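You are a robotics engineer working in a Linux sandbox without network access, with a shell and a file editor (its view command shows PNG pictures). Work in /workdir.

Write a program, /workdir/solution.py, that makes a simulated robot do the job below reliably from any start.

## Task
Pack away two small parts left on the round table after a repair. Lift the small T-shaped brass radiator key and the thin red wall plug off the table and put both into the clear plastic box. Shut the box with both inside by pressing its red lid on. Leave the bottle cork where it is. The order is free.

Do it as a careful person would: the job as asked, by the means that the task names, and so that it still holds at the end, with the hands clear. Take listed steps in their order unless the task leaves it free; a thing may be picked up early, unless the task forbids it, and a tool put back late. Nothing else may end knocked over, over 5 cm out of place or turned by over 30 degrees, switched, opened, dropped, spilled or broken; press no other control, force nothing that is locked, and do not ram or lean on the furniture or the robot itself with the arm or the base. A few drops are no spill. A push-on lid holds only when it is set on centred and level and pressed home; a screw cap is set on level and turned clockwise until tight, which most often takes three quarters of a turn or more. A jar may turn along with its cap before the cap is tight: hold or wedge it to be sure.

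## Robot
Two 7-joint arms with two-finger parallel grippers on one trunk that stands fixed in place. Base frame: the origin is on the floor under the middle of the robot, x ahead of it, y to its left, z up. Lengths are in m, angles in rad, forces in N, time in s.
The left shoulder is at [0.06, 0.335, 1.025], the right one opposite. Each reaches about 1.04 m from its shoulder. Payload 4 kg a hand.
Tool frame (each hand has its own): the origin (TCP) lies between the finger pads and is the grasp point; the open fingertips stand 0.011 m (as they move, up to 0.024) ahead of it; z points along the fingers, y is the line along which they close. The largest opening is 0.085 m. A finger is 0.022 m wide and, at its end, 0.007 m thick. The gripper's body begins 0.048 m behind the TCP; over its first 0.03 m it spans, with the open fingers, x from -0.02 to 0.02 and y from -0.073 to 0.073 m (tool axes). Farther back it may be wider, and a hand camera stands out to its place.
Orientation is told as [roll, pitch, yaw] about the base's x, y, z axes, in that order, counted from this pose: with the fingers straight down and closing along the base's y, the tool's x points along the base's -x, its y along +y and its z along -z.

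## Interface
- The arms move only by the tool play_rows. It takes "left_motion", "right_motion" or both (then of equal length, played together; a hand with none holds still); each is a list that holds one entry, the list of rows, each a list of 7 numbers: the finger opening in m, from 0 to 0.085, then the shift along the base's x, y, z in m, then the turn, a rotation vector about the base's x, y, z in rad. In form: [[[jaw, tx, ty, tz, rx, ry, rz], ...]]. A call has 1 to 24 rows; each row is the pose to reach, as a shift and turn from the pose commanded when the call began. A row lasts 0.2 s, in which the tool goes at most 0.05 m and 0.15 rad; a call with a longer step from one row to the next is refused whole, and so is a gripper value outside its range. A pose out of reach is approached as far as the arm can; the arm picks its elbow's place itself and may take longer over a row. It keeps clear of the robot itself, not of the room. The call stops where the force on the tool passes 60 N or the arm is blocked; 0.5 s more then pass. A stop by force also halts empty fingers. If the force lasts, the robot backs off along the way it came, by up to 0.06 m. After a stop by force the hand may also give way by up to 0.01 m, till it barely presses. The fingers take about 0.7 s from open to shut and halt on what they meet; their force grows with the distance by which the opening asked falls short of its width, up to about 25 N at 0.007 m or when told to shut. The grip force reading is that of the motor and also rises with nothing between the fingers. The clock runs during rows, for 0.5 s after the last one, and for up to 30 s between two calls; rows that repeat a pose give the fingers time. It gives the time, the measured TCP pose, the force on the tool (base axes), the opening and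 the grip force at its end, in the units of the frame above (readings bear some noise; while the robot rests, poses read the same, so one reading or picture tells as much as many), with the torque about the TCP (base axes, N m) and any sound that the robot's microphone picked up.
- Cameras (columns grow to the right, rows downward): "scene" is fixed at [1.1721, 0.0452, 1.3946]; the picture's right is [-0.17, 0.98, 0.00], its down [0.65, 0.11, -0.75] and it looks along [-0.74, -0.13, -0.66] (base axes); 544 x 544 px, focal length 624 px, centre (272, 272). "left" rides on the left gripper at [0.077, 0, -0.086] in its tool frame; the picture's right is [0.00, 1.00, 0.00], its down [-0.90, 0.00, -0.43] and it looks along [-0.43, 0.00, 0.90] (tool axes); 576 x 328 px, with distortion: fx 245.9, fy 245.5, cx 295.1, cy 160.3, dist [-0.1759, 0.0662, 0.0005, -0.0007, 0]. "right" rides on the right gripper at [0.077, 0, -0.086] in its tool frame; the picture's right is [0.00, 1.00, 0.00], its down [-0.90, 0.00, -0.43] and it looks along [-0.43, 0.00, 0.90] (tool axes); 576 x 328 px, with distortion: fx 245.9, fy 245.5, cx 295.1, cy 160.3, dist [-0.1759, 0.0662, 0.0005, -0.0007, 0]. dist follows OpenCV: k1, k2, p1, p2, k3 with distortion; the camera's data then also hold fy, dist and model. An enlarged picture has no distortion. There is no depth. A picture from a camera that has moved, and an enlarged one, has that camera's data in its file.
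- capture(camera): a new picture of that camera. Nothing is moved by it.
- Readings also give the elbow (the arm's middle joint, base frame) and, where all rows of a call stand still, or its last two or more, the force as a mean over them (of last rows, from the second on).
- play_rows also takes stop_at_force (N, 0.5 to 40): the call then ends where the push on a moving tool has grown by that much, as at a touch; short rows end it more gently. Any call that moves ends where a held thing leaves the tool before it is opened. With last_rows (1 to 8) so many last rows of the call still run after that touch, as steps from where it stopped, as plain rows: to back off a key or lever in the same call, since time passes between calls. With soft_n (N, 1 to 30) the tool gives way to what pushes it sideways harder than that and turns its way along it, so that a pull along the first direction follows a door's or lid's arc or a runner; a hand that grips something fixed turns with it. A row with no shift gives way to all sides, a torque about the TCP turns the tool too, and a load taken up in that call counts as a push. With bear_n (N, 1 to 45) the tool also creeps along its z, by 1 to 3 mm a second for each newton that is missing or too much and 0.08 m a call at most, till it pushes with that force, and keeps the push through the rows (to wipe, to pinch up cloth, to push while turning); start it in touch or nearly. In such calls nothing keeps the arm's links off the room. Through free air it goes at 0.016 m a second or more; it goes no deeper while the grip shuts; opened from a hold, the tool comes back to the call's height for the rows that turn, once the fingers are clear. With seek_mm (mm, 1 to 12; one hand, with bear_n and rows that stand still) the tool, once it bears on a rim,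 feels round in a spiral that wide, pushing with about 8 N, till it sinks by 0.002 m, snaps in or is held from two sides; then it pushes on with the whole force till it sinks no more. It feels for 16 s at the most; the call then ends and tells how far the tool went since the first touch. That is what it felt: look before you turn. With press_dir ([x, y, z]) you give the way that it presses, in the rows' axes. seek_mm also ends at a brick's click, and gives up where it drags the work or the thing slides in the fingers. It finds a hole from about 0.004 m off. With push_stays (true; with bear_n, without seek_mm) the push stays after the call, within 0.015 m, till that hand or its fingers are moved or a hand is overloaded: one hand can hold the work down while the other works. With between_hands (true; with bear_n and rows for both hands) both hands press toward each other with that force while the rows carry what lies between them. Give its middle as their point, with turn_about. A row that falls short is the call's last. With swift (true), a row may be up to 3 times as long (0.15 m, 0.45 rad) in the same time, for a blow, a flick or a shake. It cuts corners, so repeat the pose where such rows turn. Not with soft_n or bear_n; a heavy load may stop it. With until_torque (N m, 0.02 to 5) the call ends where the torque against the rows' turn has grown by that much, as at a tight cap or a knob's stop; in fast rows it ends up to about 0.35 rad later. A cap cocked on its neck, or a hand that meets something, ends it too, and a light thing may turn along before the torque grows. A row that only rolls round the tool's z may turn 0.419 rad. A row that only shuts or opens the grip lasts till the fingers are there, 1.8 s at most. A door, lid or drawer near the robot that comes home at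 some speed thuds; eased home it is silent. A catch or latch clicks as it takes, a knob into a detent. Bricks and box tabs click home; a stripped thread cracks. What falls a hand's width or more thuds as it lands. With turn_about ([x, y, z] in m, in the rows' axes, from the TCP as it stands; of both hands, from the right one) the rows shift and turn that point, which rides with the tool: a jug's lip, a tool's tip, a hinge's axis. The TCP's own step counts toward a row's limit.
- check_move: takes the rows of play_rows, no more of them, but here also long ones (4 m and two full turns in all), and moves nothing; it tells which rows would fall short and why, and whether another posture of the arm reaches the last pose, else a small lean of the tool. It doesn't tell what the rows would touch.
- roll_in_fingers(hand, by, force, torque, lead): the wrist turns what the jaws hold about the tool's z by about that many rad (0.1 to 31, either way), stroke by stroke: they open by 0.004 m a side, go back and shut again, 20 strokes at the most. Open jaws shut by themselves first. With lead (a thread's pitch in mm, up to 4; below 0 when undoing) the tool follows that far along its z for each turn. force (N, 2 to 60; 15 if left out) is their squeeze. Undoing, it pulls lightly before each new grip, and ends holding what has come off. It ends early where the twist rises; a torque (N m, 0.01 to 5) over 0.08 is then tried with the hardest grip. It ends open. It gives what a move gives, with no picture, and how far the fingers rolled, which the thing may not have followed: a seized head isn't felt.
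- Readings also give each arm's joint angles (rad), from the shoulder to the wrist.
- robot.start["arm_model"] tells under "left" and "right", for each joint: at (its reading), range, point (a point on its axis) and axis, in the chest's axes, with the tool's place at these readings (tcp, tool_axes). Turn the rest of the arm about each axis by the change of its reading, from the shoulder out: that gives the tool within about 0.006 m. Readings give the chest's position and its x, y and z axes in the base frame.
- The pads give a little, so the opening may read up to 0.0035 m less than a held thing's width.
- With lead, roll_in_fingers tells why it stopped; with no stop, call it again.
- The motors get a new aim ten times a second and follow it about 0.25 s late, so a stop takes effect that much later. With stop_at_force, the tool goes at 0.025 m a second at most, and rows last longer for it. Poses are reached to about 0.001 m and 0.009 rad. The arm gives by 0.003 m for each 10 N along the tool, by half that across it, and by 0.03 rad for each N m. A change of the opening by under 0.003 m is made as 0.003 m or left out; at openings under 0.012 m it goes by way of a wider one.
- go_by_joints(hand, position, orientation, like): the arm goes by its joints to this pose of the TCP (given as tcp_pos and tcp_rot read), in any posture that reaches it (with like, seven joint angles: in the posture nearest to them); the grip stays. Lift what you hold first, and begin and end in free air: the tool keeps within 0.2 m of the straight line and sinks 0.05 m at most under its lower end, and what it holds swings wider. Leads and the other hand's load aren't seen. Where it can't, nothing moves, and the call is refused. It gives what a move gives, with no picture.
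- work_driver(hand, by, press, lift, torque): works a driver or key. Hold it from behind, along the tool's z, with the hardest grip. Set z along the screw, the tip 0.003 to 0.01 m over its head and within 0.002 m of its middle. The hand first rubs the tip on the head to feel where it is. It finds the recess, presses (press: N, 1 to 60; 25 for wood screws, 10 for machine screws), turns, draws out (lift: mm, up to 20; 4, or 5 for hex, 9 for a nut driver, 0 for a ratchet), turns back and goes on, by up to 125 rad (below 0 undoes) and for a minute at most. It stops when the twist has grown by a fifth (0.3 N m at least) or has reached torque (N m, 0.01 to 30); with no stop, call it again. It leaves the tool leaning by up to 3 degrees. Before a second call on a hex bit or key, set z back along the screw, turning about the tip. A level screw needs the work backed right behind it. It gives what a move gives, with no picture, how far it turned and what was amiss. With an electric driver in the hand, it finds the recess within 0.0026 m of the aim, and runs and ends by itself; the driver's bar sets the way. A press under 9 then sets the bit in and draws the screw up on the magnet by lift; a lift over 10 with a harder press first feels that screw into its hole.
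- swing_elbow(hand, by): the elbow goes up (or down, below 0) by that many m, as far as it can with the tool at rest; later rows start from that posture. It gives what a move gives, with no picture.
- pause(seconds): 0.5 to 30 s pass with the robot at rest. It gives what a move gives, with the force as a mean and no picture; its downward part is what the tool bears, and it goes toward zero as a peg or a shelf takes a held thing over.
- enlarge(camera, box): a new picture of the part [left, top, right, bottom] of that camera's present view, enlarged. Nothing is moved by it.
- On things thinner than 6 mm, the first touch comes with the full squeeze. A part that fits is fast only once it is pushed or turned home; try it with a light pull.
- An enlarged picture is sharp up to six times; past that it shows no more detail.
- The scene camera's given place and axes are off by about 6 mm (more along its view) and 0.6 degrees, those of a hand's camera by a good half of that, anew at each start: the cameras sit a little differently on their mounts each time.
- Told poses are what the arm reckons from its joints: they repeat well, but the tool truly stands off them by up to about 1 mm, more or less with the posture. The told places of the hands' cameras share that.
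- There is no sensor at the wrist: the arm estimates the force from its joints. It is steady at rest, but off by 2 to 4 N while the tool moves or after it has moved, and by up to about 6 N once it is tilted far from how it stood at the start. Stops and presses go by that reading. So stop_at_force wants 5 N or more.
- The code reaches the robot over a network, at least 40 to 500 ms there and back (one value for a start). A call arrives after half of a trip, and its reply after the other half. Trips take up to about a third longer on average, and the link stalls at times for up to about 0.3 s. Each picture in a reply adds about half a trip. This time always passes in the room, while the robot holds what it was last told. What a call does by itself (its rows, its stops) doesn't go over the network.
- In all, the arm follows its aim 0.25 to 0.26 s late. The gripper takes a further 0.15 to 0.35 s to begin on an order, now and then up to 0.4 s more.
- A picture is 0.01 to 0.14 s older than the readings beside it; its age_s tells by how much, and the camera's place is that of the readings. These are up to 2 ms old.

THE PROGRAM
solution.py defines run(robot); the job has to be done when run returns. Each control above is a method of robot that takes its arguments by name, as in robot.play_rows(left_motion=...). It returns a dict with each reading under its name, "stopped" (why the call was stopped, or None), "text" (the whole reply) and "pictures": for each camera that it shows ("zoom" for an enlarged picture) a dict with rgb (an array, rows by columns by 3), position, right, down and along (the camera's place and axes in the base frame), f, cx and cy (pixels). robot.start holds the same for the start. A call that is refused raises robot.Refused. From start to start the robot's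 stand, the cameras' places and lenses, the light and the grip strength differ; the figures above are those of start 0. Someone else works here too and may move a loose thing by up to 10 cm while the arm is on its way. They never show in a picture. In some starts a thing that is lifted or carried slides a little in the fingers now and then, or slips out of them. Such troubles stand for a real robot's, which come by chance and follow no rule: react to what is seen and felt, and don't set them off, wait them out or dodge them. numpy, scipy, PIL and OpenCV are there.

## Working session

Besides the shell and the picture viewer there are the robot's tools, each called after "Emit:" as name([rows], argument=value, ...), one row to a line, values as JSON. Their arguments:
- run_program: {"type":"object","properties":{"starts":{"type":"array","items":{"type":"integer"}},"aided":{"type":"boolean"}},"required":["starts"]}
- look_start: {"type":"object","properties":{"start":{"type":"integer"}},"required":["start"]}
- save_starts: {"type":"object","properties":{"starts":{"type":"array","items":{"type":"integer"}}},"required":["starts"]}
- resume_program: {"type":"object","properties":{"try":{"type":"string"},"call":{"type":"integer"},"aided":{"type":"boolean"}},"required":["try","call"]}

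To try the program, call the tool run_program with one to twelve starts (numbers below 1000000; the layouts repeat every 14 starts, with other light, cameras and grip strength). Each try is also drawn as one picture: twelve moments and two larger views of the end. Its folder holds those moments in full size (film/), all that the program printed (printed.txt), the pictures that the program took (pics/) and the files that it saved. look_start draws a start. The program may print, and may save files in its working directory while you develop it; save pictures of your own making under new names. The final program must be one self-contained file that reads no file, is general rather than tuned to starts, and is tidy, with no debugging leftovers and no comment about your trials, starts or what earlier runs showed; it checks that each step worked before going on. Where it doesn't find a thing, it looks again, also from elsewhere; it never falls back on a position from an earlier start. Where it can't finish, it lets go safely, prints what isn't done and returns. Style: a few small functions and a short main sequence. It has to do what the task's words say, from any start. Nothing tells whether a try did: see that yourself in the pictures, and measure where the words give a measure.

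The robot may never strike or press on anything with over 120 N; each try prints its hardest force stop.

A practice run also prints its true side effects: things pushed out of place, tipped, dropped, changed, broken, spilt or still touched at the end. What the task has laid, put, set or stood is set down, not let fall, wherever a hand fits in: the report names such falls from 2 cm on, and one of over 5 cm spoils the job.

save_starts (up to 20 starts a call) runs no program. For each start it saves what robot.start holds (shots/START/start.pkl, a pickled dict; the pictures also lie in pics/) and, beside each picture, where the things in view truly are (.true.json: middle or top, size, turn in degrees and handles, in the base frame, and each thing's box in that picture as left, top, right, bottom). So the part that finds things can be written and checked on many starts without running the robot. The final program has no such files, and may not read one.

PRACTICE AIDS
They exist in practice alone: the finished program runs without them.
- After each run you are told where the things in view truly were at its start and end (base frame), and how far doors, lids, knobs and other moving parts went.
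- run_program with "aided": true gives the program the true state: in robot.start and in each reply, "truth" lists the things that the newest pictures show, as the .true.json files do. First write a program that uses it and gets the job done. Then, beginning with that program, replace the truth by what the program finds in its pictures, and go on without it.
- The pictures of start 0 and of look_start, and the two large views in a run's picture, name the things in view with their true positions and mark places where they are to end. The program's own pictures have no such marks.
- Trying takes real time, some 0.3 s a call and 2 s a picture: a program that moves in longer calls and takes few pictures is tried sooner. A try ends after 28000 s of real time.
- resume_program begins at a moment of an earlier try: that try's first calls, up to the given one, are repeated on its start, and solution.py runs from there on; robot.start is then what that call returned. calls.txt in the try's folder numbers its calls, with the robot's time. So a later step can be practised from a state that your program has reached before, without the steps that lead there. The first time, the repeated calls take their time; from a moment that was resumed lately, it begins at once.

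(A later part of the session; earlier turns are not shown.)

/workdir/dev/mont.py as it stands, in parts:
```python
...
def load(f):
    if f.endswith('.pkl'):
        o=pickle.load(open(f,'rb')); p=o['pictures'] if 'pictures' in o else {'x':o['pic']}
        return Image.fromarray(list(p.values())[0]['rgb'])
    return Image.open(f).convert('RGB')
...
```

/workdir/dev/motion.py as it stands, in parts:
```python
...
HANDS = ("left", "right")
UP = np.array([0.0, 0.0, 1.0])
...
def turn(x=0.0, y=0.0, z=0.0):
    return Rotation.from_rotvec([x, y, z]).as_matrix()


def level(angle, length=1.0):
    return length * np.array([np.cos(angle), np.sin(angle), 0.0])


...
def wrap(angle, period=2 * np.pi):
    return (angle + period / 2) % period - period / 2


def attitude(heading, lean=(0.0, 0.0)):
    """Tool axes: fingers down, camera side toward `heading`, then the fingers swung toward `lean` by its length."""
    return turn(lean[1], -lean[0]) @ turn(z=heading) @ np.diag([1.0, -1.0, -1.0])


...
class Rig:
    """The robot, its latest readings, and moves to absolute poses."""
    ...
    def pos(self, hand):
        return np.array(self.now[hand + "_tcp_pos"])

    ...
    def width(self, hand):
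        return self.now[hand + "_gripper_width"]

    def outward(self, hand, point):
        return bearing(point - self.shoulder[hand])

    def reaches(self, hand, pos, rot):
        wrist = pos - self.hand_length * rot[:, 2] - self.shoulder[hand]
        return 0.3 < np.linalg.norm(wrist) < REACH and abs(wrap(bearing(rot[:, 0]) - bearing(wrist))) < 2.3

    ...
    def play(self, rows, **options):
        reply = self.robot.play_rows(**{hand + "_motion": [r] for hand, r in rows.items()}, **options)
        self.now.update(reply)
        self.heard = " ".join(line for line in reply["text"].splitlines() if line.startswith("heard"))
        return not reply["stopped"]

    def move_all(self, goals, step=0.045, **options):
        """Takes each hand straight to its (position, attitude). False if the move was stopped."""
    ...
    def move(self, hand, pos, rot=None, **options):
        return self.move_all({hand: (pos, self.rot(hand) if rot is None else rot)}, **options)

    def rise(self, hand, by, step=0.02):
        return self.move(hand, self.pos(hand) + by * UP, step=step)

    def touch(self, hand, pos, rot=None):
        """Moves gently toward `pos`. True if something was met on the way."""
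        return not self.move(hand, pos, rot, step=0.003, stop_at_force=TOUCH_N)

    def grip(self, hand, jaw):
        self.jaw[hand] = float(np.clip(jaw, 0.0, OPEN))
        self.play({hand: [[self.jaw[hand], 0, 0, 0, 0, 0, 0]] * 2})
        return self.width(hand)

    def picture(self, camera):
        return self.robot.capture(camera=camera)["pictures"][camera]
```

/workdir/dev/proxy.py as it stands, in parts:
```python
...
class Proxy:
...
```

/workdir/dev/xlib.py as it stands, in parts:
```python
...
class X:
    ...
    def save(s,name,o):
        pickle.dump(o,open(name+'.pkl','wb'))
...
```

```bash
cd /workdir && cat dev/a1.py dev/e7.py dev/mont.py dev/xlib.py
```

```text
TABLE=0.75
def tp(P,name):
    t=P.truth[name]; return np.array(t['centre']),np.radians(t['yaw'])
def cam_pose(rig,hand,target,heading,slant,dist):
    for extra in np.arange(0,0.8,0.05):
        rot=attitude(heading,level(heading,CAMERA_SLANT+slant+extra)[:2])
        pos=target-dist*rot@np.array([-np.sin(CAMERA_SLANT),0,np.cos(CAMERA_SLANT)])-rot@CAMERA_AT
        if rig.reaches(hand,pos,rot): break
    return pos,rot
def park(rig,hand):
    return rig.shoulder[hand]+[0.40,0,0.0],attitude(0,(0.5,0))
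def pic(rig,P,cam,tag):
    P.tag=tag; return rig.picture(cam)
def pack(rig,P,name,hand,jaw,spot):
    for attempt in range(4):
        pic(rig,P,'scene','scene')
        c,yaw=tp(P,name)
        heading=wrap(yaw,np.pi)
        for ln in np.arange(0,0.8,0.05):
            rot=attitude(heading,level(heading,ln)[:2])
            if rig.reaches(hand,np.r_[c[:2],TABLE+0.12],rot): break
        if attempt==0:
            rig.jaw[hand]=OPEN
            rig.move(hand,*cam_pose(rig,hand,c+[0.02,-0.03,0],rig.outward(hand,c),0.1,0.27))
            pic(rig,P,hand,'top_'+name.split()[-1])
        rig.jaw[hand]=jaw
        rig.move(hand,np.r_[c[:2],TABLE+0.12],rot)
        pic(rig,P,hand,'pre_'+name.split()[-1])
        c2,yaw2=tp(P,name)
        if np.linalg.norm(c2-c)>0.005: print('MOVED',name,c,c2,yaw2); continue
        tip=np.r_[c[:2],TABLE]-rot[:,2]*tip_ahead(jaw)
        rig.move(hand,tip+0.018*UP,rot,step=0.03)
        pic(rig,P,hand,'low_'+name.split()[-1])
        if np.linalg.norm(tp(P,name)[0]-c)>0.005: print('MOVED',name,c,tp(P,name)); rig.rise(hand,0.1); continue
        rig.touch(hand,tip-0.01*UP,rot)
        w=rig.grip(hand,0)
        rig.rise(hand,0.1)
        if rig.width(hand)<0.002: print('MISSED'); rig.rise(hand,0.05); continue
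        pic(rig,P,hand,'held_'+name.split()[-1])
        for again in range(3):
            b,by=tp(P,'food box')
            heading=wrap(by,np.pi)+(np.pi/2 if hand=='right' else -np.pi/2)
            for ln in np.arange(0,0.8,0.05):
                rot=attitude(heading,level(rig.outward(hand,b),ln)[:2])
                tip=np.r_[b[:2],TABLE+0.003]+level(wrap(by,np.pi),spot+ln*0.05)-rot[:,2]*0.024
                if rig.reaches(hand,tip+0.085*UP,rot): break
            ok=rig.move(hand,tip+0.085*UP,rot)
            pic(rig,P,hand,'over_box')
            if np.linalg.norm(tp(P,'food box')[0]-b)<0.004: break
            print('MOVED box')
        if rig.width(hand)<0.002:
            print('LOST')
            if np.linalg.norm((tp(P,name)[0]-b)[:2])<0.06: break
            continue
        rig.move(hand,tip+0.02*UP,rot,step=0.015,stop_at_force=10)
        rig.touch(hand,tip-0.01*UP,rot)
        rig.grip(hand,rig.width(hand)+0.012)
        rig.rise(hand,0.11)
        rig.jaw[hand]=OPEN
        rig.move(hand,*cam_pose(rig,hand,b,rig.outward(hand,b),0,0.25))
        pic(rig,P,hand,'in_box')
        c,_=tp(P,name)
        if np.linalg.norm((c-tp(P,'food box')[0])[:2])<0.07: break
    rig.move(hand,*park(rig,hand))
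def shut(rig,P,ln):
    hand,watch='right','left'
    for attempt in range(4):
        b,by=tp(P,'food box')
        rig.move(watch,*cam_pose(rig,watch,b+[0,0,0.03],rig.outward(watch,b)-0.45,0.5,0.30))
        pic(rig,P,watch,'watch_box')
        pic(rig,P,'scene','scene')
        l,ly=tp(P,'lid'); ly=wrap(ly,np.pi)
        rig.jaw[hand]=OPEN
        rig.move(hand,*cam_pose(rig,hand,l,ly,0,0.24))
        pic(rig,P,hand,'lid_top')
        l,ly=tp(P,'lid'); ly=wrap(ly,np.pi)
        rot=attitude(ly,level(ly,ln+0.057)[:2])
        tip=np.r_[l[:2],TABLE+0.018]+turn(z=ly)@[-0.015,-0.042,0]-rot[:,2]*0.023+UP*0.011*np.sin(ln)
        rig.jaw[hand]=0.03
        rig.move(hand,tip+0.015*UP,rot)
        pic(rig,P,hand,'lid_low')
        if np.linalg.norm(tp(P,'lid')[0]-l)>0.004: print('MOVED lid'); rig.rise(hand,0.1); continue
        rig.touch(hand,tip-0.01*UP,rot)
        rig.grip(hand,0)
        rig.rise(hand,0.02,step=0.005)
        rot=attitude(ly,level(ly,ln)[:2])
        rig.move(hand,rig.pos(hand)+0.06*UP,rot,step=0.02)
        pic(rig,P,hand,'lid_held')
        if rig.width(hand)<0.005: print('LOST lid'); pic(rig,P,watch,'watch_lost'); rig.rise(hand,0.05); continue
        pic(rig,P,watch,'watch_box'); P.enlarge(camera=watch,box=[170,20,420,200])
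        b,by=tp(P,'food box'); by=wrap(by,np.pi)
        off=turn(z=-ly)@(rig.pos(hand)-tp(P,'lid')[0])
        seat=np.r_[b[:2],TABLE+0.061]
        rig.move(hand,seat+turn(z=by)@off+0.03*UP,turn(z=by-ly)@rot,step=0.03)
        pic(rig,P,watch,'watch_lid'); P.enlarge(camera=watch,box=[170,20,420,200]); pic(rig,P,hand,'lid_held')
        if rig.width(hand)<0.005: print('LOST lid'); pic(rig,P,watch,'watch_lost'); rig.rise(hand,0.05); continue
        off=turn(z=-by)@(rig.pos(hand)-tp(P,'lid')[0]); R=turn(z=-ly)@rot
        corner=np.array([0.075,0.038,0])
        def at(shift,k):
            Q=turn(-0.075*k,0.04*k)
            return seat+turn(z=by)@(np.array(shift)+corner+Q@(off-corner)),turn(z=by)@Q@R
        rig.move(hand,*at([0.005,0.005,0.022],1),step=0.02)
        rig.touch(hand,*at([0.005,0.005,0.003],1))
        rig.move(hand,*at([-0.004,-0.004,0.003],1),step=0.002)
        rig.move(hand,*at([-0.0035,-0.0035,0.003],0),step=0.002)
        rig.touch(hand,*at([-0.003,-0.003,-0.006],0))
        pic(rig,P,watch,'watch_seat')
        rig.grip(hand,0.026)
        rig.rise(hand,0.03)
        pic(rig,P,watch,'watch_set')
        l,ly=tp(P,'lid')
        if l[2]>0.8125 or l[2]<0.8: print('NOT SEATED'); break
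        rig.jaw[hand]=0
        for k in np.arange(0.0,0.8,0.05):
            rot=attitude(by,level(rig.outward(hand,b),k)[:2])
            tip=np.r_[l[:2],TABLE+0.066]-rot[:,2]*0.024
            if rig.reaches(hand,tip+0.02*UP,rot): break
        rig.move(hand,tip+0.02*UP,rot)
        rig.touch(hand,tip-0.01*UP,rot)
        for F in (30,45):
            rig.play({hand:[[0,0,0,0,0,0,0]]*10},bear_n=F,press_dir=[0,0,-1])
            if rig.heard: break
        rig.rise(hand,0.08)
        pic(rig,P,watch,'watch_shut')
        break
def run(robot):
    P=Proxy(robot); rig=Rig(P)
    rig.move_all({h:park(rig,h) for h in HANDS})
    for h in HANDS: pic(rig,P,h,'park')
    pack(rig,P,'radiator key','left',0.05,-0.012)
    pack(rig,P,'wall plug','right',0.03,0.025)
    shut(rig,P,[0.3,0.45,0.6,0.7][int(robot.start['left_tcp_pos'][0]*1e4)%4])
    rig.move_all({h:park(rig,h) for h in HANDS})
    pic(rig,P,'scene','end')
TABLE=0.75
def tp(P,name):
    t=P.truth[name]; return np.array(t['centre']),np.radians(t['yaw'])
def park(rig,hand):
    return rig.shoulder[hand]+[0.40,0,0.0],attitude(0,(0.5,0))
def run(robot):
    role={0.3988:0,0.4094:1,0.4954:2,0.4847:3,0.4696:4,0.413:5,0.5065:6}[robot.start['left_tcp_pos'][0]]
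    P=Proxy(robot); rig=Rig(P); hand='right'; ln=0.4
    rig.move_all({h:park(rig,h) for h in HANDS})
    for k in range(4):
        rig.picture('scene'); rig.picture('right')
        l,ly=tp(P,'lid')
        rot=attitude(ly,level(ly,ln+0.057)[:2])
        tip=np.r_[l[:2],TABLE+0.018]+turn(z=ly)@[-0.01,-0.042,0]-rot[:,2]*0.023+UP*0.011*np.sin(ln)
        rig.jaw[hand]=0.03
        rig.move(hand,tip+0.015*UP,rot); rig.picture('right')
        if np.linalg.norm(tp(P,'lid')[0]-l)>0.004: rig.rise(hand,0.1); continue
        rig.touch(hand,tip-0.01*UP,rot)
        rig.grip(hand,0)
        rig.rise(hand,0.02,step=0.005)
        rot=attitude(ly,level(ly,ln)[:2])
        rig.move(hand,rig.pos(hand)+0.05*UP,rot,step=0.02)
        if rig.width(hand)>0.005: break
        rig.rise(hand,0.05)
    rig.picture('scene')
    if role==0:
        rig.move(hand,np.array([0.66,-0.15,0.98]),rot)
        rig.move(hand,np.array([0.72,-0.10,1.0]),attitude(0,(1.75,0)))
        rig.move(hand,np.array([0.75,-0.15,1.05]),attitude(0,(2.1,0)))
        rig.picture('scene'); l,_=tp(P,'lid'); c=robot.start['pictures']['scene']; q=l-c['position']; u=c['cx']+c['f']*(q@c['right'])/(q@c['along']); v=c['cy']+c['f']*(q@c['down'])/(q@c['along'])
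        rig.move(hand,np.array([0.75,-0.08,0.95]),attitude(0,(2.1,0)))
        rig.picture('scene')
        rig.move(hand,np.array([0.62,-0.12,1.0]),rot)
        rig.move('left',np.array([0.62,0.10,0.93]),attitude(-1.57,(0,-1.9)))
        P.tag='side'; rig.picture('left'); P.enlarge(camera='left',box=[150,60,440,260])
        return
    b,by=tp(P,'food box')
    off=turn(z=-ly)@(rig.pos(hand)-tp(P,'lid')[0]); R=turn(z=-ly)@rot
    seat=np.r_[b[:2],TABLE+0.061]
    def at(dx,dy,dz): return seat+off+np.array([dx,dy,dz])*1e-3,R
    def rep(tag):
        T=P.truth; print(tag,np.round((rig.pos(hand)-seat-off)*1e3,1),np.round(rig.now['right_ft_force'][2],1),'lid',np.round((T['lid']['centre']-seat)*1e3),T['lid']['tilt'],'box',np.round((T['food box']['centre']-b)*1e3)[:2],T['food box']['yaw'])
    rig.move(hand,*at(0,0,25)); rig.picture('scene'); rig.picture('right')
    if role in (1,2,3,4):
        ax={1:(1,0),2:(-1,0),3:(0,1),4:(0,-1)}[role]
        for d in (0,0.5,1,1.5,2,2.5,3):
            rig.move(hand,*at(ax[0]*d,ax[1]*d,21),step=0.01); rig.move(hand,*at(ax[0]*d,ax[1]*d,20),step=0.01)
            rig.touch(hand,*at(ax[0]*d,ax[1]*d,-6)); rep(f'{ax} {d}')
            rig.rise(hand,0.02,step=0.01)
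    else:
        for d in ([(0,4),(0,-4),(4,0)] if role==5 else [(3,3),(3,-3),(0,3)]):
            seat=np.r_[tp(P,'food box')[0][:2],TABLE+0.061]; b=tp(P,'food box')[0]
            rig.move(hand,*at(*d,21),step=0.01); rig.touch(hand,*at(*d,-6)); rep(f'{d} touch')
            z=(rig.pos(hand)-seat-off)[2]*1e3-1
            for k in (0.5,0,-0.5):
                rig.move(hand,*at(d[0]*k,d[1]*k,z),step=0.0005); rep('   slide')
            rig.rise(hand,0.02,step=0.01)
import sys,pickle,numpy as np
from PIL import Image
def load(f):
    if f.endswith('.pkl'):
        o=pickle.load(open(f,'rb')); p=o['pictures'] if 'pictures' in o else {'x':o['pic']}
        return Image.fromarray(list(p.values())[0]['rgb'])
    return Image.open(f).convert('RGB')
out=sys.argv[1]; cols=int(sys.argv[2]); sc=float(sys.argv[3]); ims=[load(f) for f in sys.argv[4:]]
ims=[i.resize((int(i.width*sc),int(i.height*sc)),Image.LANCZOS) for i in ims]
w=max(i.width for i in ims); h=max(i.height for i in ims)
M=Image.new('RGB',(w*cols,h*((len(ims)+cols-1)//cols)))
for n,i in enumerate(ims): M.paste(i,(w*(n%cols),h*(n//cols)))
M.save(out); print(M.size,[i.size for i in ims])
import numpy as np, cv2, pickle
from scipy.spatial.transform import Rotation as Rot
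R0=np.diag([-1.,1,-1])
def ori(r=0,p=0,y=0): return Rot.from_euler('xyz',[r,p,y]).as_matrix()@R0
class X:
    def __init__(s,robot):
        s.r=robot; s.s=dict(robot.start); s.jaw={h:min(0.085,s.s[h+'_gripper_width']) for h in('left','right')}; s.n=0
    def pos(s,h): return np.array(s.s[h+'_tcp_pos'])
    def rot(s,h): return ori(*s.s[h+'_tcp_rot'])
    def rows(s,h,p,R,jaw,n):
        d=np.zeros(3) if p is None else np.array(p)-s.pos(h)
        w=np.zeros(3) if R is None else Rot.from_matrix(R@s.rot(h).T).as_rotvec()
        return [[jaw,*map(float,d*k/n),*map(float,w*k/n)] for k in range(1,n+1)]
    def move(s,goals,step=0.04,n=None,hold=0,**kw):
        N=1
        for h,(p,R,jaw) in goals.items():
            if jaw is not None: s.jaw[h]=jaw
            r=s.rows(h,p,R,0,1)[0]
            N=max(N,int(np.ceil(np.linalg.norm(r[1:4])/step)),int(np.ceil(np.linalg.norm(r[4:])/0.14)))
        N=n or N
        a={}
        for h,(p,R,jaw) in goals.items():
            r=s.rows(h,p,R,s.jaw[h],N); a[h+'_motion']=[r+[r[-1]]*hold]
        o=s.r.play_rows(**a,**kw); s.s.update(o); s.rep(goals); return o
    def go(s,h,p=None,R=None,jaw=None,**kw): return s.move({h:(p,R,jaw)},**kw)
    def rep(s,hs):
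        for h in hs: print(s.s['time_s'],h,s.s[h+'_tcp_pos'],s.s[h+'_tcp_rot'],'F',s.s[h+'_ft_force'],'T',s.s[h+'_wrist_torque'],'w',s.s[h+'_gripper_width'],s.s[h+'_gripper_force'],(s.s['stopped'] or '')[:60])
        extra=[l for l in s.s['text'].split('\n') if not l.startswith(('left_','right_','time_s','chest'))]
        extra=[e for e in extra if 'allow a turn' not in e and 'changed by as much' not in e]
        if extra: print('   ',extra)
    def save(s,name,o):
        pickle.dump(o,open(name+'.pkl','wb'))
    def cap(s,c,name):
        o=s.r.capture(camera=c); s.save(name,o); return o['pictures'][c]
    def zoom(s,c,box,name):
        o=s.r.enlarge(camera=c,box=[int(round(b)) for b in box]); s.save(name,o); return o['pictures']['zoom']
def proj(c,P):
    P=np.atleast_2d(P)-c['position']; z=P@c['along']; x=P@c['right']/z; y=P@c['down']/z
    if 'dist' in c:
        k1,k2,p1,p2,k3=c['dist']; r=x*x+y*y; g=1+k1*r+k2*r*r+k3*r**3
        x,y=x*g+2*p1*x*y+p2*(r+2*x*x),y*g+p1*(r+2*y*y)+2*p2*x*y
    return np.c_[c['cx']+c['f']*x,c['cy']+c.get('fy',c['f'])*y]
def around(c,P,half):
    u=proj(c,P)[0]; return [u[0]-half,u[1]-half,u[0]+half,u[1]+half]
def tr(x,name='lid',cam='scene'):
    o=x.r.capture(camera=cam)
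    t=[t for t in o.get('truth',[]) if t['name']==name]
    print('   TRUTH',t)
    return t[0] if t else None
def tl(x,cam='right'):
    o=x.r.capture(camera=cam); d={t['name']:t for t in o['truth']}
    return d
def lean(yaw,p,heading=0): return Rot.from_euler('z',heading).as_matrix()@Rot.from_euler('y',-p).as_matrix()@ori(0,0,yaw)
```

```bash
cd /workdir && ls runs/009_start5 runs/010_start1 && python dev/mont.py /tmp/m.png 3 1 $(ls runs/010_start1/p*.pkl)
```

```text
runs/009_start5:
calls.txt
film
film.png
p003_left_park.pkl
p004_right_park.pkl
p005_scene_scene.pkl
p007_left_top_key.pkl
p009_left_pre_key.pkl
p011_left_low_key.pkl
p015_left_held_key.pkl
p017_left_over_box.pkl
p018_scene_scene.pkl
p020_left_pre_key.pkl
p022_left_low_key.pkl
p026_left_held_key.pkl
p028_left_over_box.pkl
p034_left_in_box.pkl
p036_scene_scene.pkl
p038_right_top_plug.pkl
p040_right_pre_plug.pkl
p042_right_low_plug.pkl
p046_right_held_plug.pkl
p048_right_over_box.pkl
p054_right_in_box.pkl
p057_left_watch_box.pkl
p058_scene_scene.pkl
p060_right_lid_top.pkl
p062_right_lid_low.pkl
p067_right_lid_held.pkl
p068_left_watch_lost.pkl
p071_left_watch_box.pkl
p072_scene_scene.pkl
p074_right_lid_top.pkl
p076_right_lid_low.pkl
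p081_right_lid_held.pkl
p082_left_watch_box.pkl
p083_left_watch_box.pkl
p085_left_watch_lid.pkl
p086_left_watch_lid.pkl
p087_right_lid_held.pkl
p093_left_watch_seat.pkl
p096_left_watch_set.pkl
p101_left_watch_shut.pkl
p103_scene_end.pkl
pics
printed.txt
solution.py
start.pkl

runs/010_start1:
calls.txt
film
film.png
log.txt
p003_scene_.pkl
p004_right_.pkl
p006_right_.pkl
p011_scene_.pkl
p015_scene_.pkl
p017_scene_.pkl
p021_left_side.pkl
p022_left_side.pkl
pics
printed.txt
solution.py
start.pkl
(1728, 1632) [(544, 544), (576, 328), (576, 328), (544, 544), (544, 544), (544, 544), (576, 328), (576, 326)]
```

View /tmp/m.png

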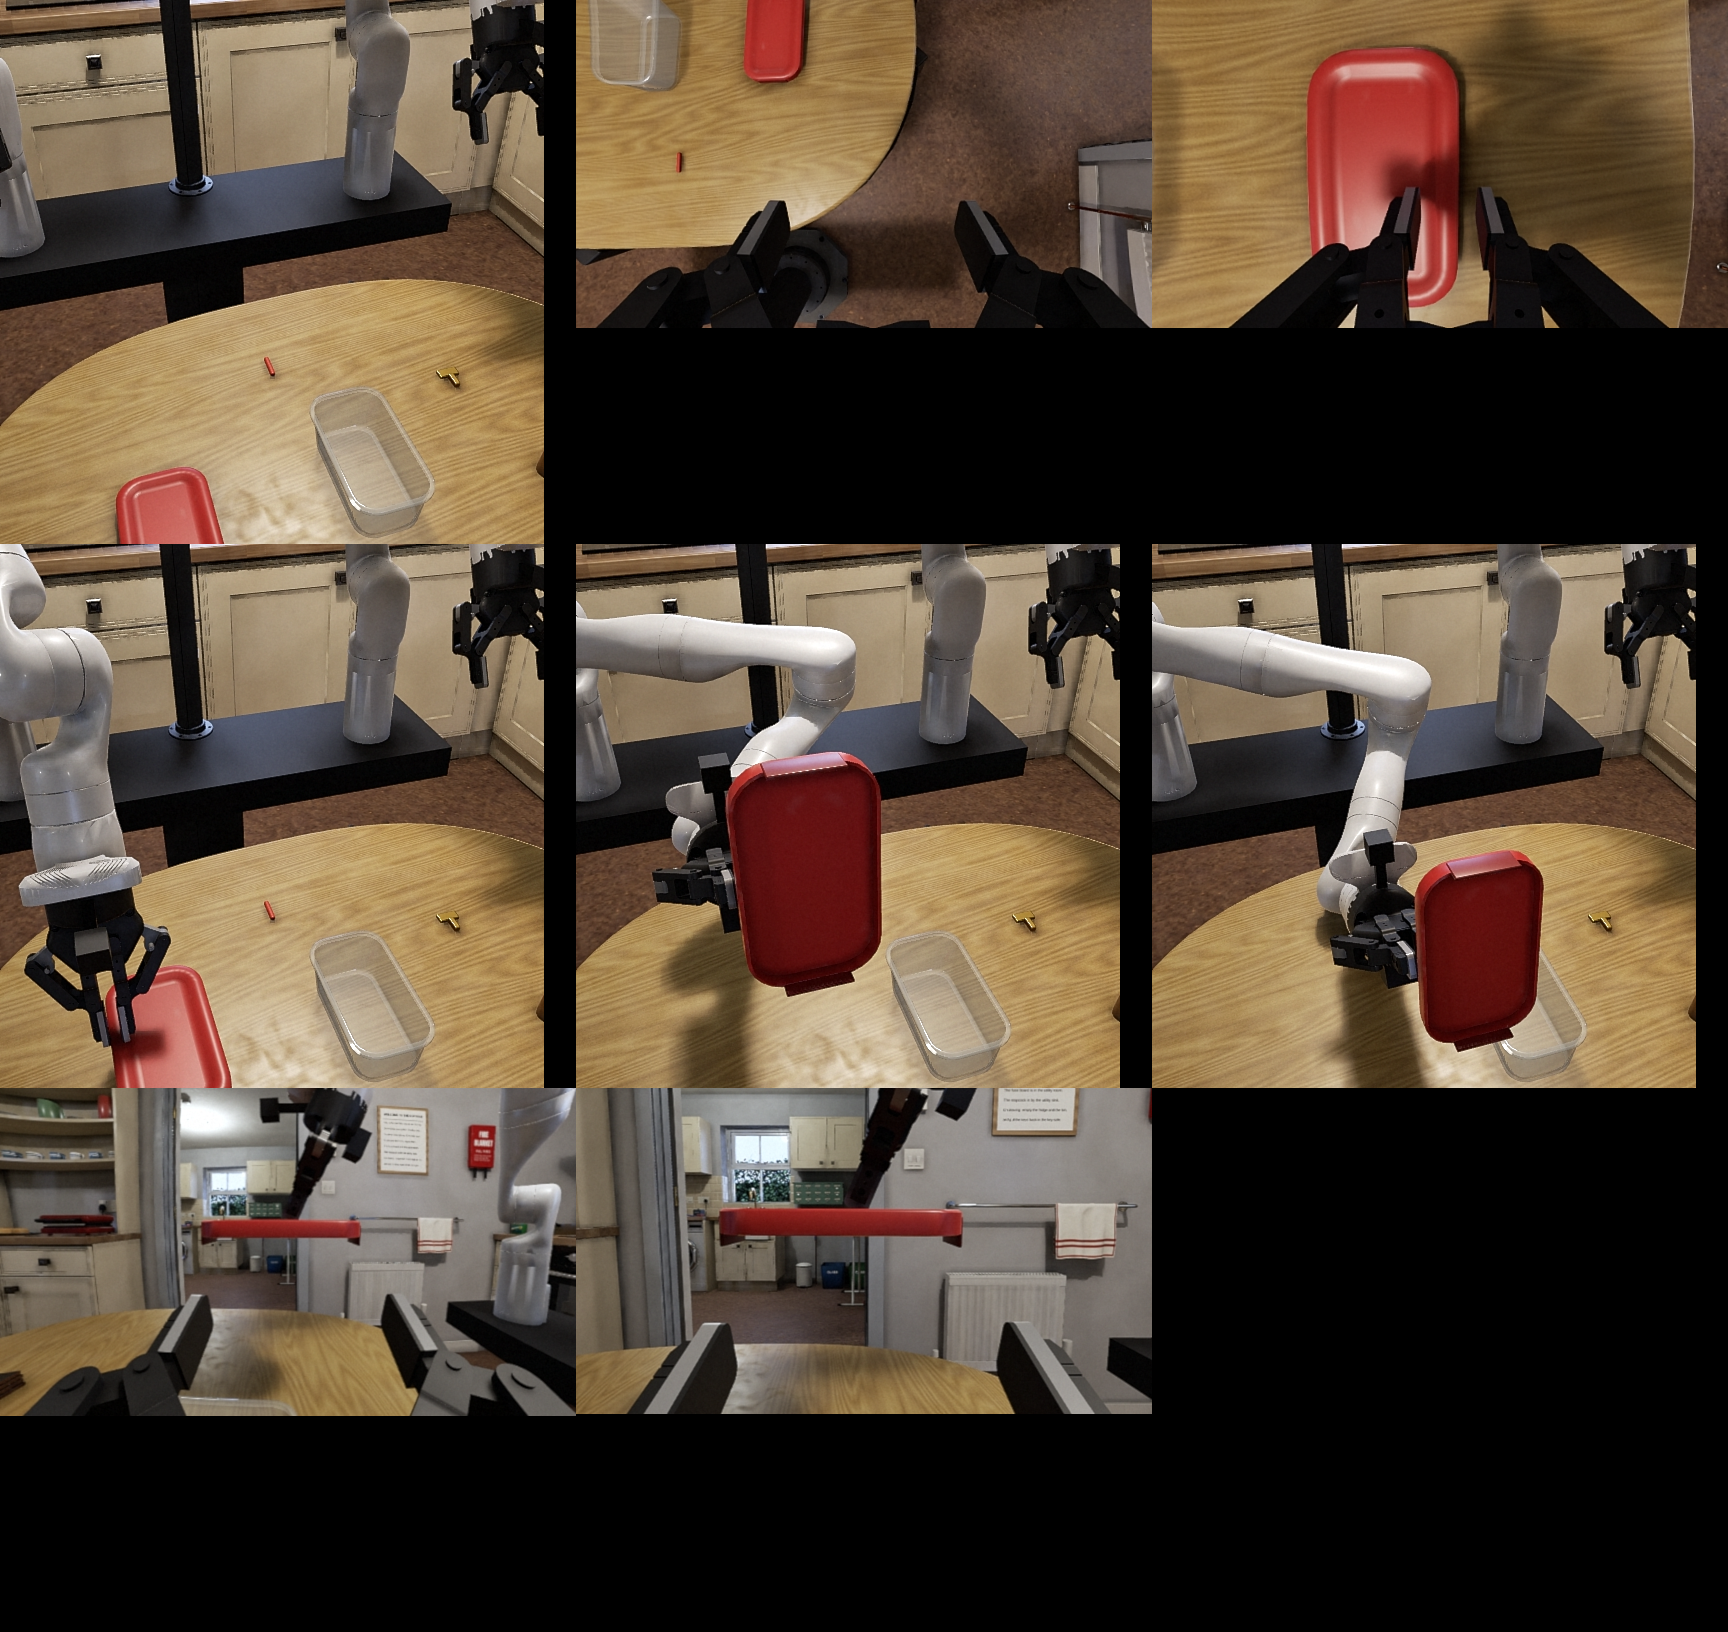

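```bash
cd /workdir && python -c "
import pickle,numpy as np
from PIL import Image
a=pickle.load(open('runs/010_start1/p015_scene_.pkl','rb'))['pic']['rgb']
b=pickle.load(open('runs/010_start1/p022_left_side.pkl','rb'))['pic']['rgb']
c=pickle.load(open('runs/010_start1/p017_scene_.pkl','rb'))['pic']['rgb']
g=lambda x:(255*(x/255.)**0.6).astype('uint8')
A=Image.fromarray(g(a[195:465,130:320])).resize((760,1080),Image.BICUBIC)
C=Image.fromarray(g(c[295:520,250:410])).resize((768,1080),Image.BICUBIC)
B=Image.fromarray(g(b[100:180,130:400])).resize((1528,452),Image.BICUBIC)
M=Image.new('RGB',(1528,1532)); M.paste(A,(0,0)); M.paste(C,(760,0)); M.paste(B,(0,1080)); M.save('/tmp/m.png')
"; cat runs/010_start10/printed.txt runs/010_start12/printed.txt runs/010_start15/printed.txt runs/010_start18/printed.txt runs/010_start4/printed.txt runs/010_start7/printed.txt
```

```text
(0, 1) 0 [ 0.2 -0.5  0.5] 2.7 lid [ 0. -1.  0.] 1 box [ 0. -1.] -1.0
(0, 1) 0.5 [0.  1.6 9.1] 2.4 lid [0. 1. 9.] 1 box [ 0. -1.] -1.0
(0, 1) 1 [0.4 0.7 8.9] 2.3 lid [0. 0. 8.] 1 box [ 0. -1.] -1.0
(0, 1) 1.5 [0.8 1.9 9. ] 3.9 lid [1. 1. 8.] 0 box [ 0. -1.] -1.0
(0, 1) 2 [0.9 1.5 9. ] 1.2 lid [1. 1. 9.] 0 box [ 0. -1.] -1.0
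(0, 1) 2.5 [0.8 2.4 9.1] 0.7 lid [1. 2. 8.] 0 box [ 0. -1.] -1.0
(0, 1) 3 [0.4 3.4 9.1] 2.1 lid [0. 3. 8.] 0 box [ 0. -1.] -1.0
(0, -1) 0 [ 0.1 -0.4 -1. ] 0.7 lid [ 0. -1.  0.] 0 box [0. 0.] 0.0
(0, -1) 0.5 [ 0.8 -0.5  4.5] 0.1 lid [ 0. -1.  4.] 3 box [-1. -1.] 0.0
(0, -1) 1 [ 1.1 -0.9  2.5] -0.7 lid [ 0. -1.  4.] 4 box [-1.  0.] 0.0
(0, -1) 1.5 [ 0.6 -0.6  1.2] 1.1 lid [0. 0. 3.] 4 box [-1.  0.] 0.0
(0, -1) 2 [ 0.3 -1.7  1.2] 1.8 lid [-1. -1.  3.] 4 box [-1.  0.] 0.0
(0, -1) 2.5 [ 0.9 -1.8  4.4] 1.6 lid [ 0. -2.  5.] 5 box [-2. -1.] 0.0
(0, -1) 3 [ 0.6 -3.2  3.6] -0.3 lid [-1. -3.  5.] 4 box [-1. -2.] 0.0
(0, 4) touch [0.6 5.1 7.9] 1.0 lid [1. 6. 8.] 0 box [0. 0.] 0.0
   slide [-0.7  2.3  7.8] 2.0 lid [0. 3. 8.] 0 box [0. 0.] 0.0
   slide [0.1 0.5 7.7] 3.6 lid [0. 1. 8.] 0 box [0. 0.] 0.0
   slide [-0.1 -3.8  7.1] 3.4 lid [ 0. -3.  7.] 0 box [ 0. -2.] 0.0
(0, -4) touch [ 0.4 -4.1 -1.7] 1.6 lid [ 0. -3.  5.] 9 box [0. 0.] 0.0
   slide [-0.5 -1.7  0.3] 5.6 lid [ 0. -1.  2.] 3 box [ 0. -1.] -1.0
   slide [0.1 0.2 0.5] 10.0 lid [1. 0. 1.] 2 box [1. 0.] -1.0
   slide [ 0.7  0.9 -0.6] 13.3 lid [ 1.  1. -1.] 1 box [1. 1.] -1.0
(4, 0) touch [ 5.  -0.6  6.2] 1.3 lid [5. 0. 5.] 5 box [0. 0.] -1.0
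   slide [0.8 0.1 4.9] -1.3 lid [1. 0. 4.] 4 box [0. 1.] -1.0
   slide [ 1.  -0.3  5.8] -1.9 lid [1. 1. 6.] 3 box [1. 1.] -1.0
   slide [-2.1  1.1  4.8] -2.3 lid [-2.  1.  4.] 3 box [-2.  1.] -1.0
(3, 3) touch [3.2 3.3 7.5] 1.7 lid [3. 4. 8.] 0 box [0. 0.] 0.0
   slide [1.4 0.8 7.7] 2.3 lid [1. 1. 8.] 0 box [0. 0.] 0.0
   slide [0.4 0.2 7.8] 3.5 lid [0. 1. 8.] 0 box [0. 0.] 0.0
   slide [-2.1 -1.5  3.2] 0.6 lid [-2. -1.  4.] 0 box [-3. -1.] -1.0
(3, -3) touch [ 3.6 -3.1  6.8] 0.5 lid [ 3. -2.  9.] 3 box [1. 0.] -1.0
   slide [ 1.1 -2.   5.1] 0.4 lid [ 0. -1.  6.] 2 box [ 0. -1.] -1.0
   slide [0.4 0.6 5.9] 0.2 lid [-1.  1.  7.] 2 box [-1.  1.] 0.0
   slide [-1.9  1.3  6. ] 0.0 lid [-2.  2.  8.] 3 box [-2.  2.] 0.0
(0, 3) touch [0.  3.1 7.8] 1.2 lid [0. 4. 9.] 1 box [-1.  0.] 0.0
   slide [-0.1  1.9  7.5] 1.1 lid [-1.  3.  9.] 1 box [-1.  0.] 0.0
   slide [0.  0.  7.5] 3.7 lid [-1.  1.  9.] 1 box [-1.  0.] 0.0
   slide [ 0.2 -0.8  7.3] 3.7 lid [-1.  0.  9.] 2 box [-1. -1.] 1.0
(1, 0) 0 [0.8 0.3 5.7] 1.2 lid [0. 0. 4.] 3 box [0. 0.] 0.0
(1, 0) 0.5 [-0.1  0.   0. ] 0.8 lid [0. 0. 0.] 0 box [0. 0.] 0.0
(1, 0) 1 [ 1.6 -0.5  8.5] -0.9 lid [1. 0. 6.] 4 box [0. 0.] 0.0
(1, 0) 1.5 [ 1.5 -0.1  5.8] -0.2 lid [1. 0. 4.] 4 box [0. 0.] 0.0
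(1, 0) 2 [2.4 0.3 5.9] 0.5 lid [2. 0. 4.] 4 box [0. 0.] 0.0
(1, 0) 2.5 [ 2.7 -0.2  5.8] 1.7 lid [2. 0. 4.] 5 box [0. 0.] 0.0
(1, 0) 3 [3.2 0.2 8.3] 0.9 lid [3. 0. 8.] 0 box [0. 0.] 0.0
(-1, 0) 0 [ 0.3 -0.5 -0.3] 1.7 lid [1. 0. 0.] 0 box [1. 0.] 0.0
(-1, 0) 0.5 [-0.3 -0.7 -0.3] 2.0 lid [0. 0. 0.] 1 box [0. 0.] 0.0
(-1, 0) 1 [-0.2  0.3  8.1] 0.7 lid [0. 1. 8.] 0 box [0. 0.] 0.0
(-1, 0) 1.5 [-1.5  0.6  8.3] 2.5 lid [-1.  1.  8.] 0 box [0. 0.] 0.0
(-1, 0) 2 [-2.  -0.3  8. ] 1.6 lid [-2.  0.  8.] 0 box [-1.  0.] 0.0
(-1, 0) 2.5 [-2.1  0.3  8.2] 0.6 lid [-2.  1.  8.] 0 box [-1.  0.] 0.0
(-1, 0) 3 [-2.6  0.1  8.3] 0.2 lid [-2.  1.  8.] 0 box [-2.  0.] 0.0
```

View /tmp/m.png

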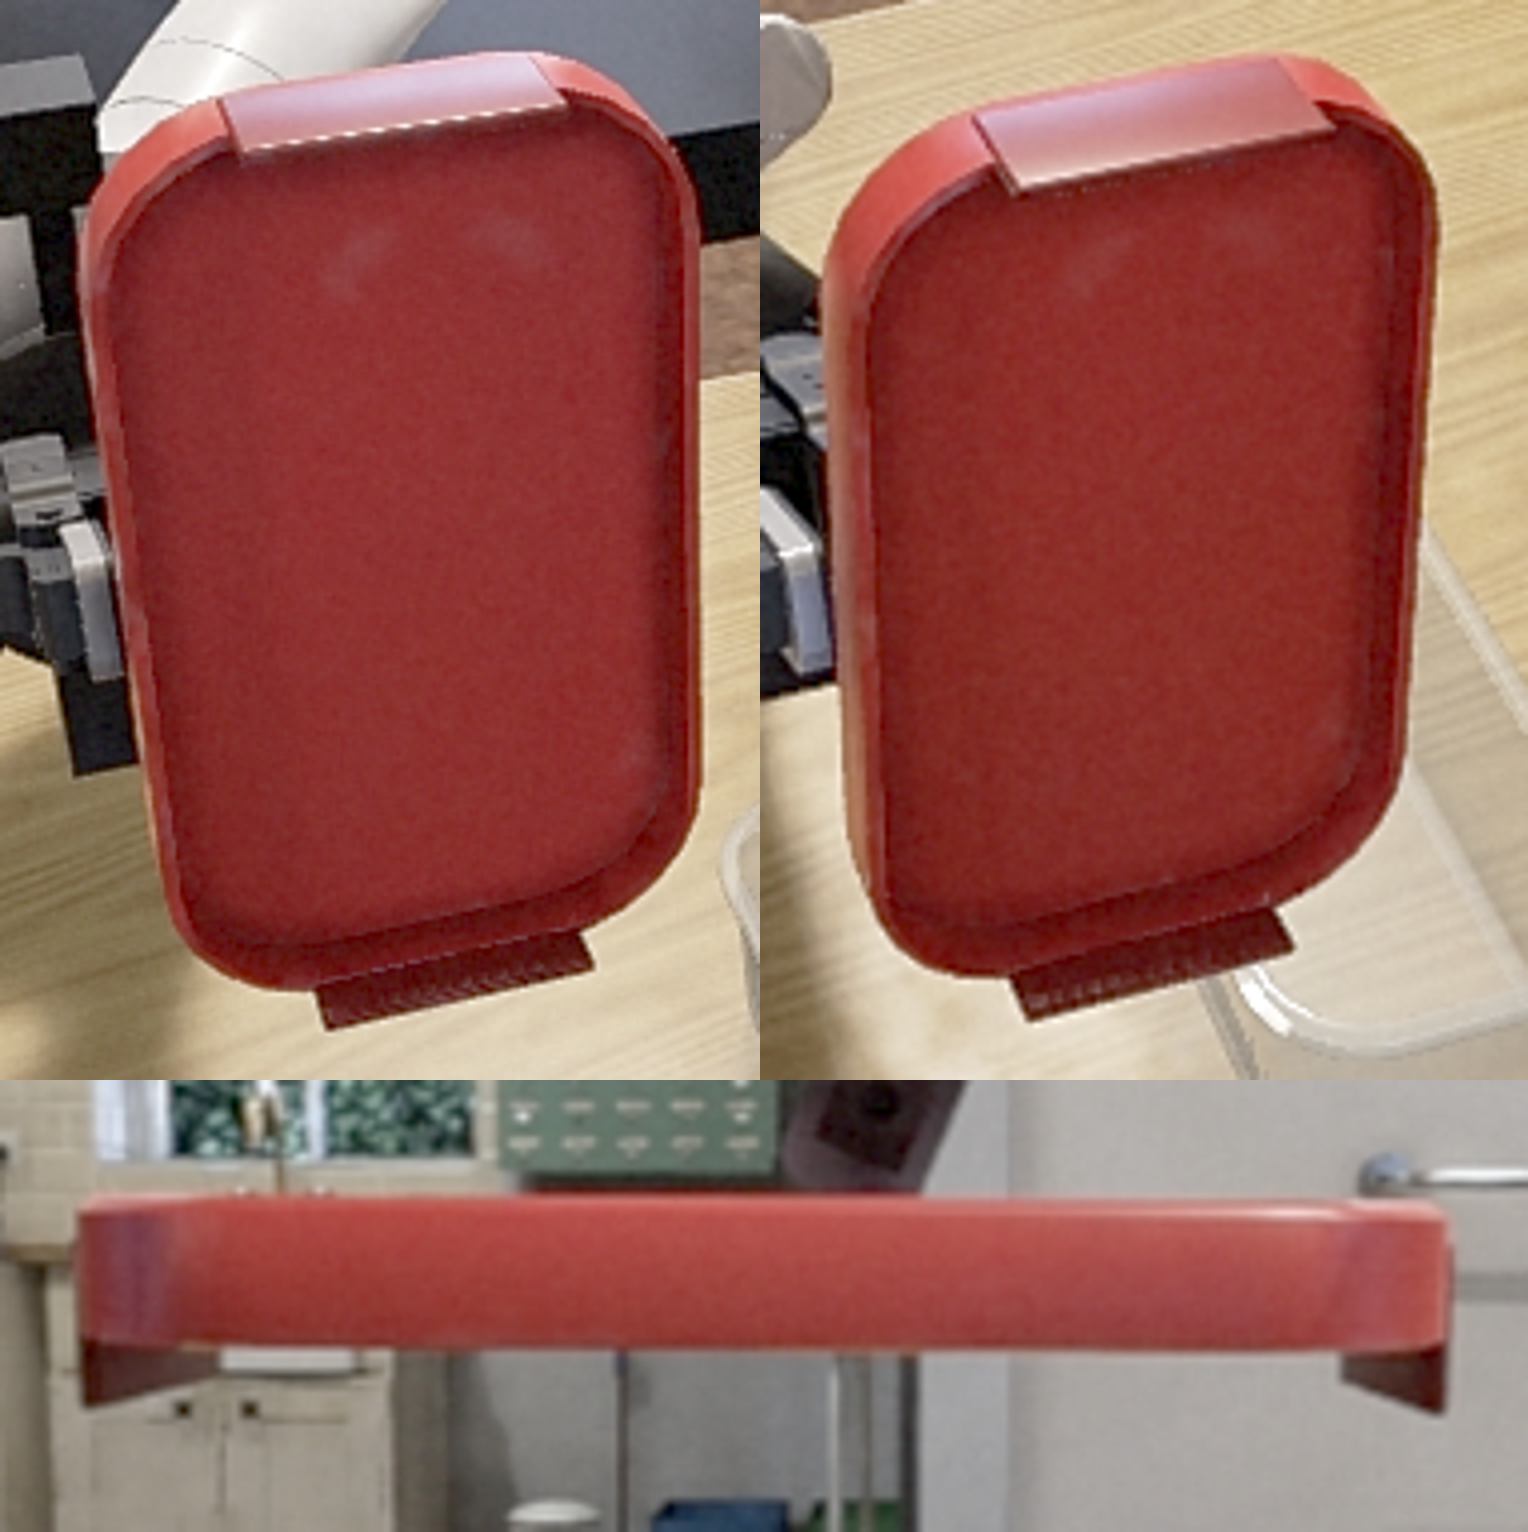

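```bash
cd /workdir && python -c "
import pickle
o=pickle.load(open('runs/009_start5/p093_left_watch_seat.pkl','rb')); print(o['truth'])
" && cat > dev/e8.py <<'EOF'
TABLE=0.75
def tp(P,name):
    t=P.truth[name]; return np.array(t['centre']),np.radians(t['yaw'])
def park(rig,hand):
    return rig.shoulder[hand]+[0.40,0,0.0],attitude(0,(0.5,0))
def run(robot):
    rng=np.random.default_rng(int(robot.start['left_tcp_pos'][0]*1e4)*7+int(robot.start['right_tcp_pos'][0]*1e4))
    P=Proxy(robot); rig=Rig(P); hand='right'; ln=0.45
    rig.move_all({h:park(rig,h) for h in HANDS})
    rig.picture('scene'); rig.picture('right'); rig.picture('left')
    def state():
        T=P.truth; b,by=tp(P,'food box'); l,ly=tp(P,'lid')
        d=turn(z=-by)@(l-np.r_[b[:2],TABLE+0.061])*1e3
        return f"({d[0]:.0f},{d[1]:.0f},{d[2]:.0f}) y{np.degrees(wrap(ly-by,np.pi)):.0f} t{T['lid']['tilt']}"
    for trial in range(5):
        for k in range(4):
            l,ly=tp(P,'lid'); ly=wrap(ly,np.pi); up=l[2]>0.79
            rot=attitude(ly,level(ly,ln+(0 if up else 0.057))[:2])
            tip=l+[0,0,0.005]+turn(z=ly)@[-0.01,-0.042,0]-rot[:,2]*0.023+UP*0.011*np.sin(ln)
            rig.jaw[hand]=0.03
            rig.move(hand,tip+0.025*UP,rot); rig.picture('right')
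            if np.linalg.norm(tp(P,'lid')[0]-l)>0.004: rig.rise(hand,0.1); continue
            rig.touch(hand,tip-0.01*UP,rot)
            rig.grip(hand,0)
            rig.rise(hand,0.025,step=0.005)
            rot=attitude(ly,level(ly,ln)[:2])
            rig.move(hand,np.r_[rig.pos(hand)[:2],0.875],rot,step=0.02)
            if rig.width(hand)>0.005: break
            rig.rise(hand,0.05)
        rig.picture('scene')
        b,by=tp(P,'food box'); by=wrap(by,np.pi); l,ly=tp(P,'lid'); ly=wrap(ly,np.pi)
        off=turn(z=-ly)@(rig.pos(hand)-l); R=turn(z=-ly)@rot
        seat=np.r_[b[:2],TABLE+0.061]
        dx,dy=rng.uniform(-4,4,2); dyaw=rng.uniform(-0.03,0.03); F=int(rng.choice([6,10,15])); r=float(rng.choice([0.006,0.010]))
        def at(dz): return seat+turn(z=by+dyaw)@(off+np.array([dx,dy,dz])*1e-3),turn(z=by+dyaw)@R
        rig.move(hand,*at(25))
        if rig.width(hand)<0.005: print('lost'); rig.rise(hand,0.05); continue
        rig.touch(hand,*at(-6)); s1=state()
        rig.grip(hand,0.018); s2=state()
        rig.rise(hand,0.03); s3=state()
        rig.jaw[hand]=0
        for k in np.arange(0.0,0.8,0.05):
            rot=attitude(by,level(rig.outward(hand,b),k)[:2])
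            tip=np.r_[b[:2],TABLE+0.066]-rot[:,2]*0.024
            if rig.reaches(hand,tip+0.03*UP,rot): break
        rig.move(hand,tip+0.03*UP,rot)
        rig.touch(hand,tip-0.01*UP,rot); s4=state(); z0=rig.pos(hand)[2]-tip[2]
        rows=[[0,0,0,0,0,0,0]]*3+[[0,*level(a,r*min(1,(i+1)/3)).tolist(),0,0,0] for i,a in enumerate(np.arange(19)*np.pi/6)]+[[0,*level(np.pi,r/2).tolist(),0,0,0],[0]*7]
        rig.play({hand:rows},bear_n=F,press_dir=[0,0,-1]); s5=state(); z1=rig.pos(hand)[2]-tip[2]; heard=rig.heard
        rig.rise(hand,0.05)
        print(f'F{F} r{r*1e3:.0f} | {s1} | open {s2} | up {s3} | touch {s4} z{z0*1e3:.1f} | wig {s5} z{z1*1e3:.1f} | {state()} box',np.round((tp(P,'food box')[0]-b)[:2]*1e3),heard)
        if heard: break
EOF
cat dev/motion.py dev/proxy.py dev/e8.py > solution.py
```

```text
{'radiator key': {'name': 'radiator key', 'centre': [0.736, 0.095, 0.758], 'size': [0.033, 0.028, 0.008], 'yaw': -91.0, 'tilt': 0, 'foot_top_z': [0.754, 0.762]}, 'food box': {'name': 'food box', 'centre': [0.743, 0.095, 0.78], 'size': [0.162, 0.09, 0.061], 'yaw': -1.0, 'tilt': 0, 'foot_top_z': [0.75, 0.811]}, 'wall plug': {'name': 'wall plug', 'centre': [0.793, 0.093, 0.757], 'size': [0.035, 0.007, 0.007], 'yaw': 90.0, 'tilt': 0, 'foot_top_z': [0.754, 0.761]}, 'lid': {'name': 'lid', 'centre': [0.742, 0.096, 0.819], 'size': [0.17, 0.098, 0.017], 'yaw': 0.0, 'tilt': 0, 'foot_top_z': [0.811, 0.827]}, 'cork': {'name': 'cork', 'centre': [0.8, 0.298, 0.764], 'size': [0.024, 0.024, 0.028], 'yaw': 0.0, 'tilt': 0, 'foot_top_z': [0.75, 0.778]}}
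```

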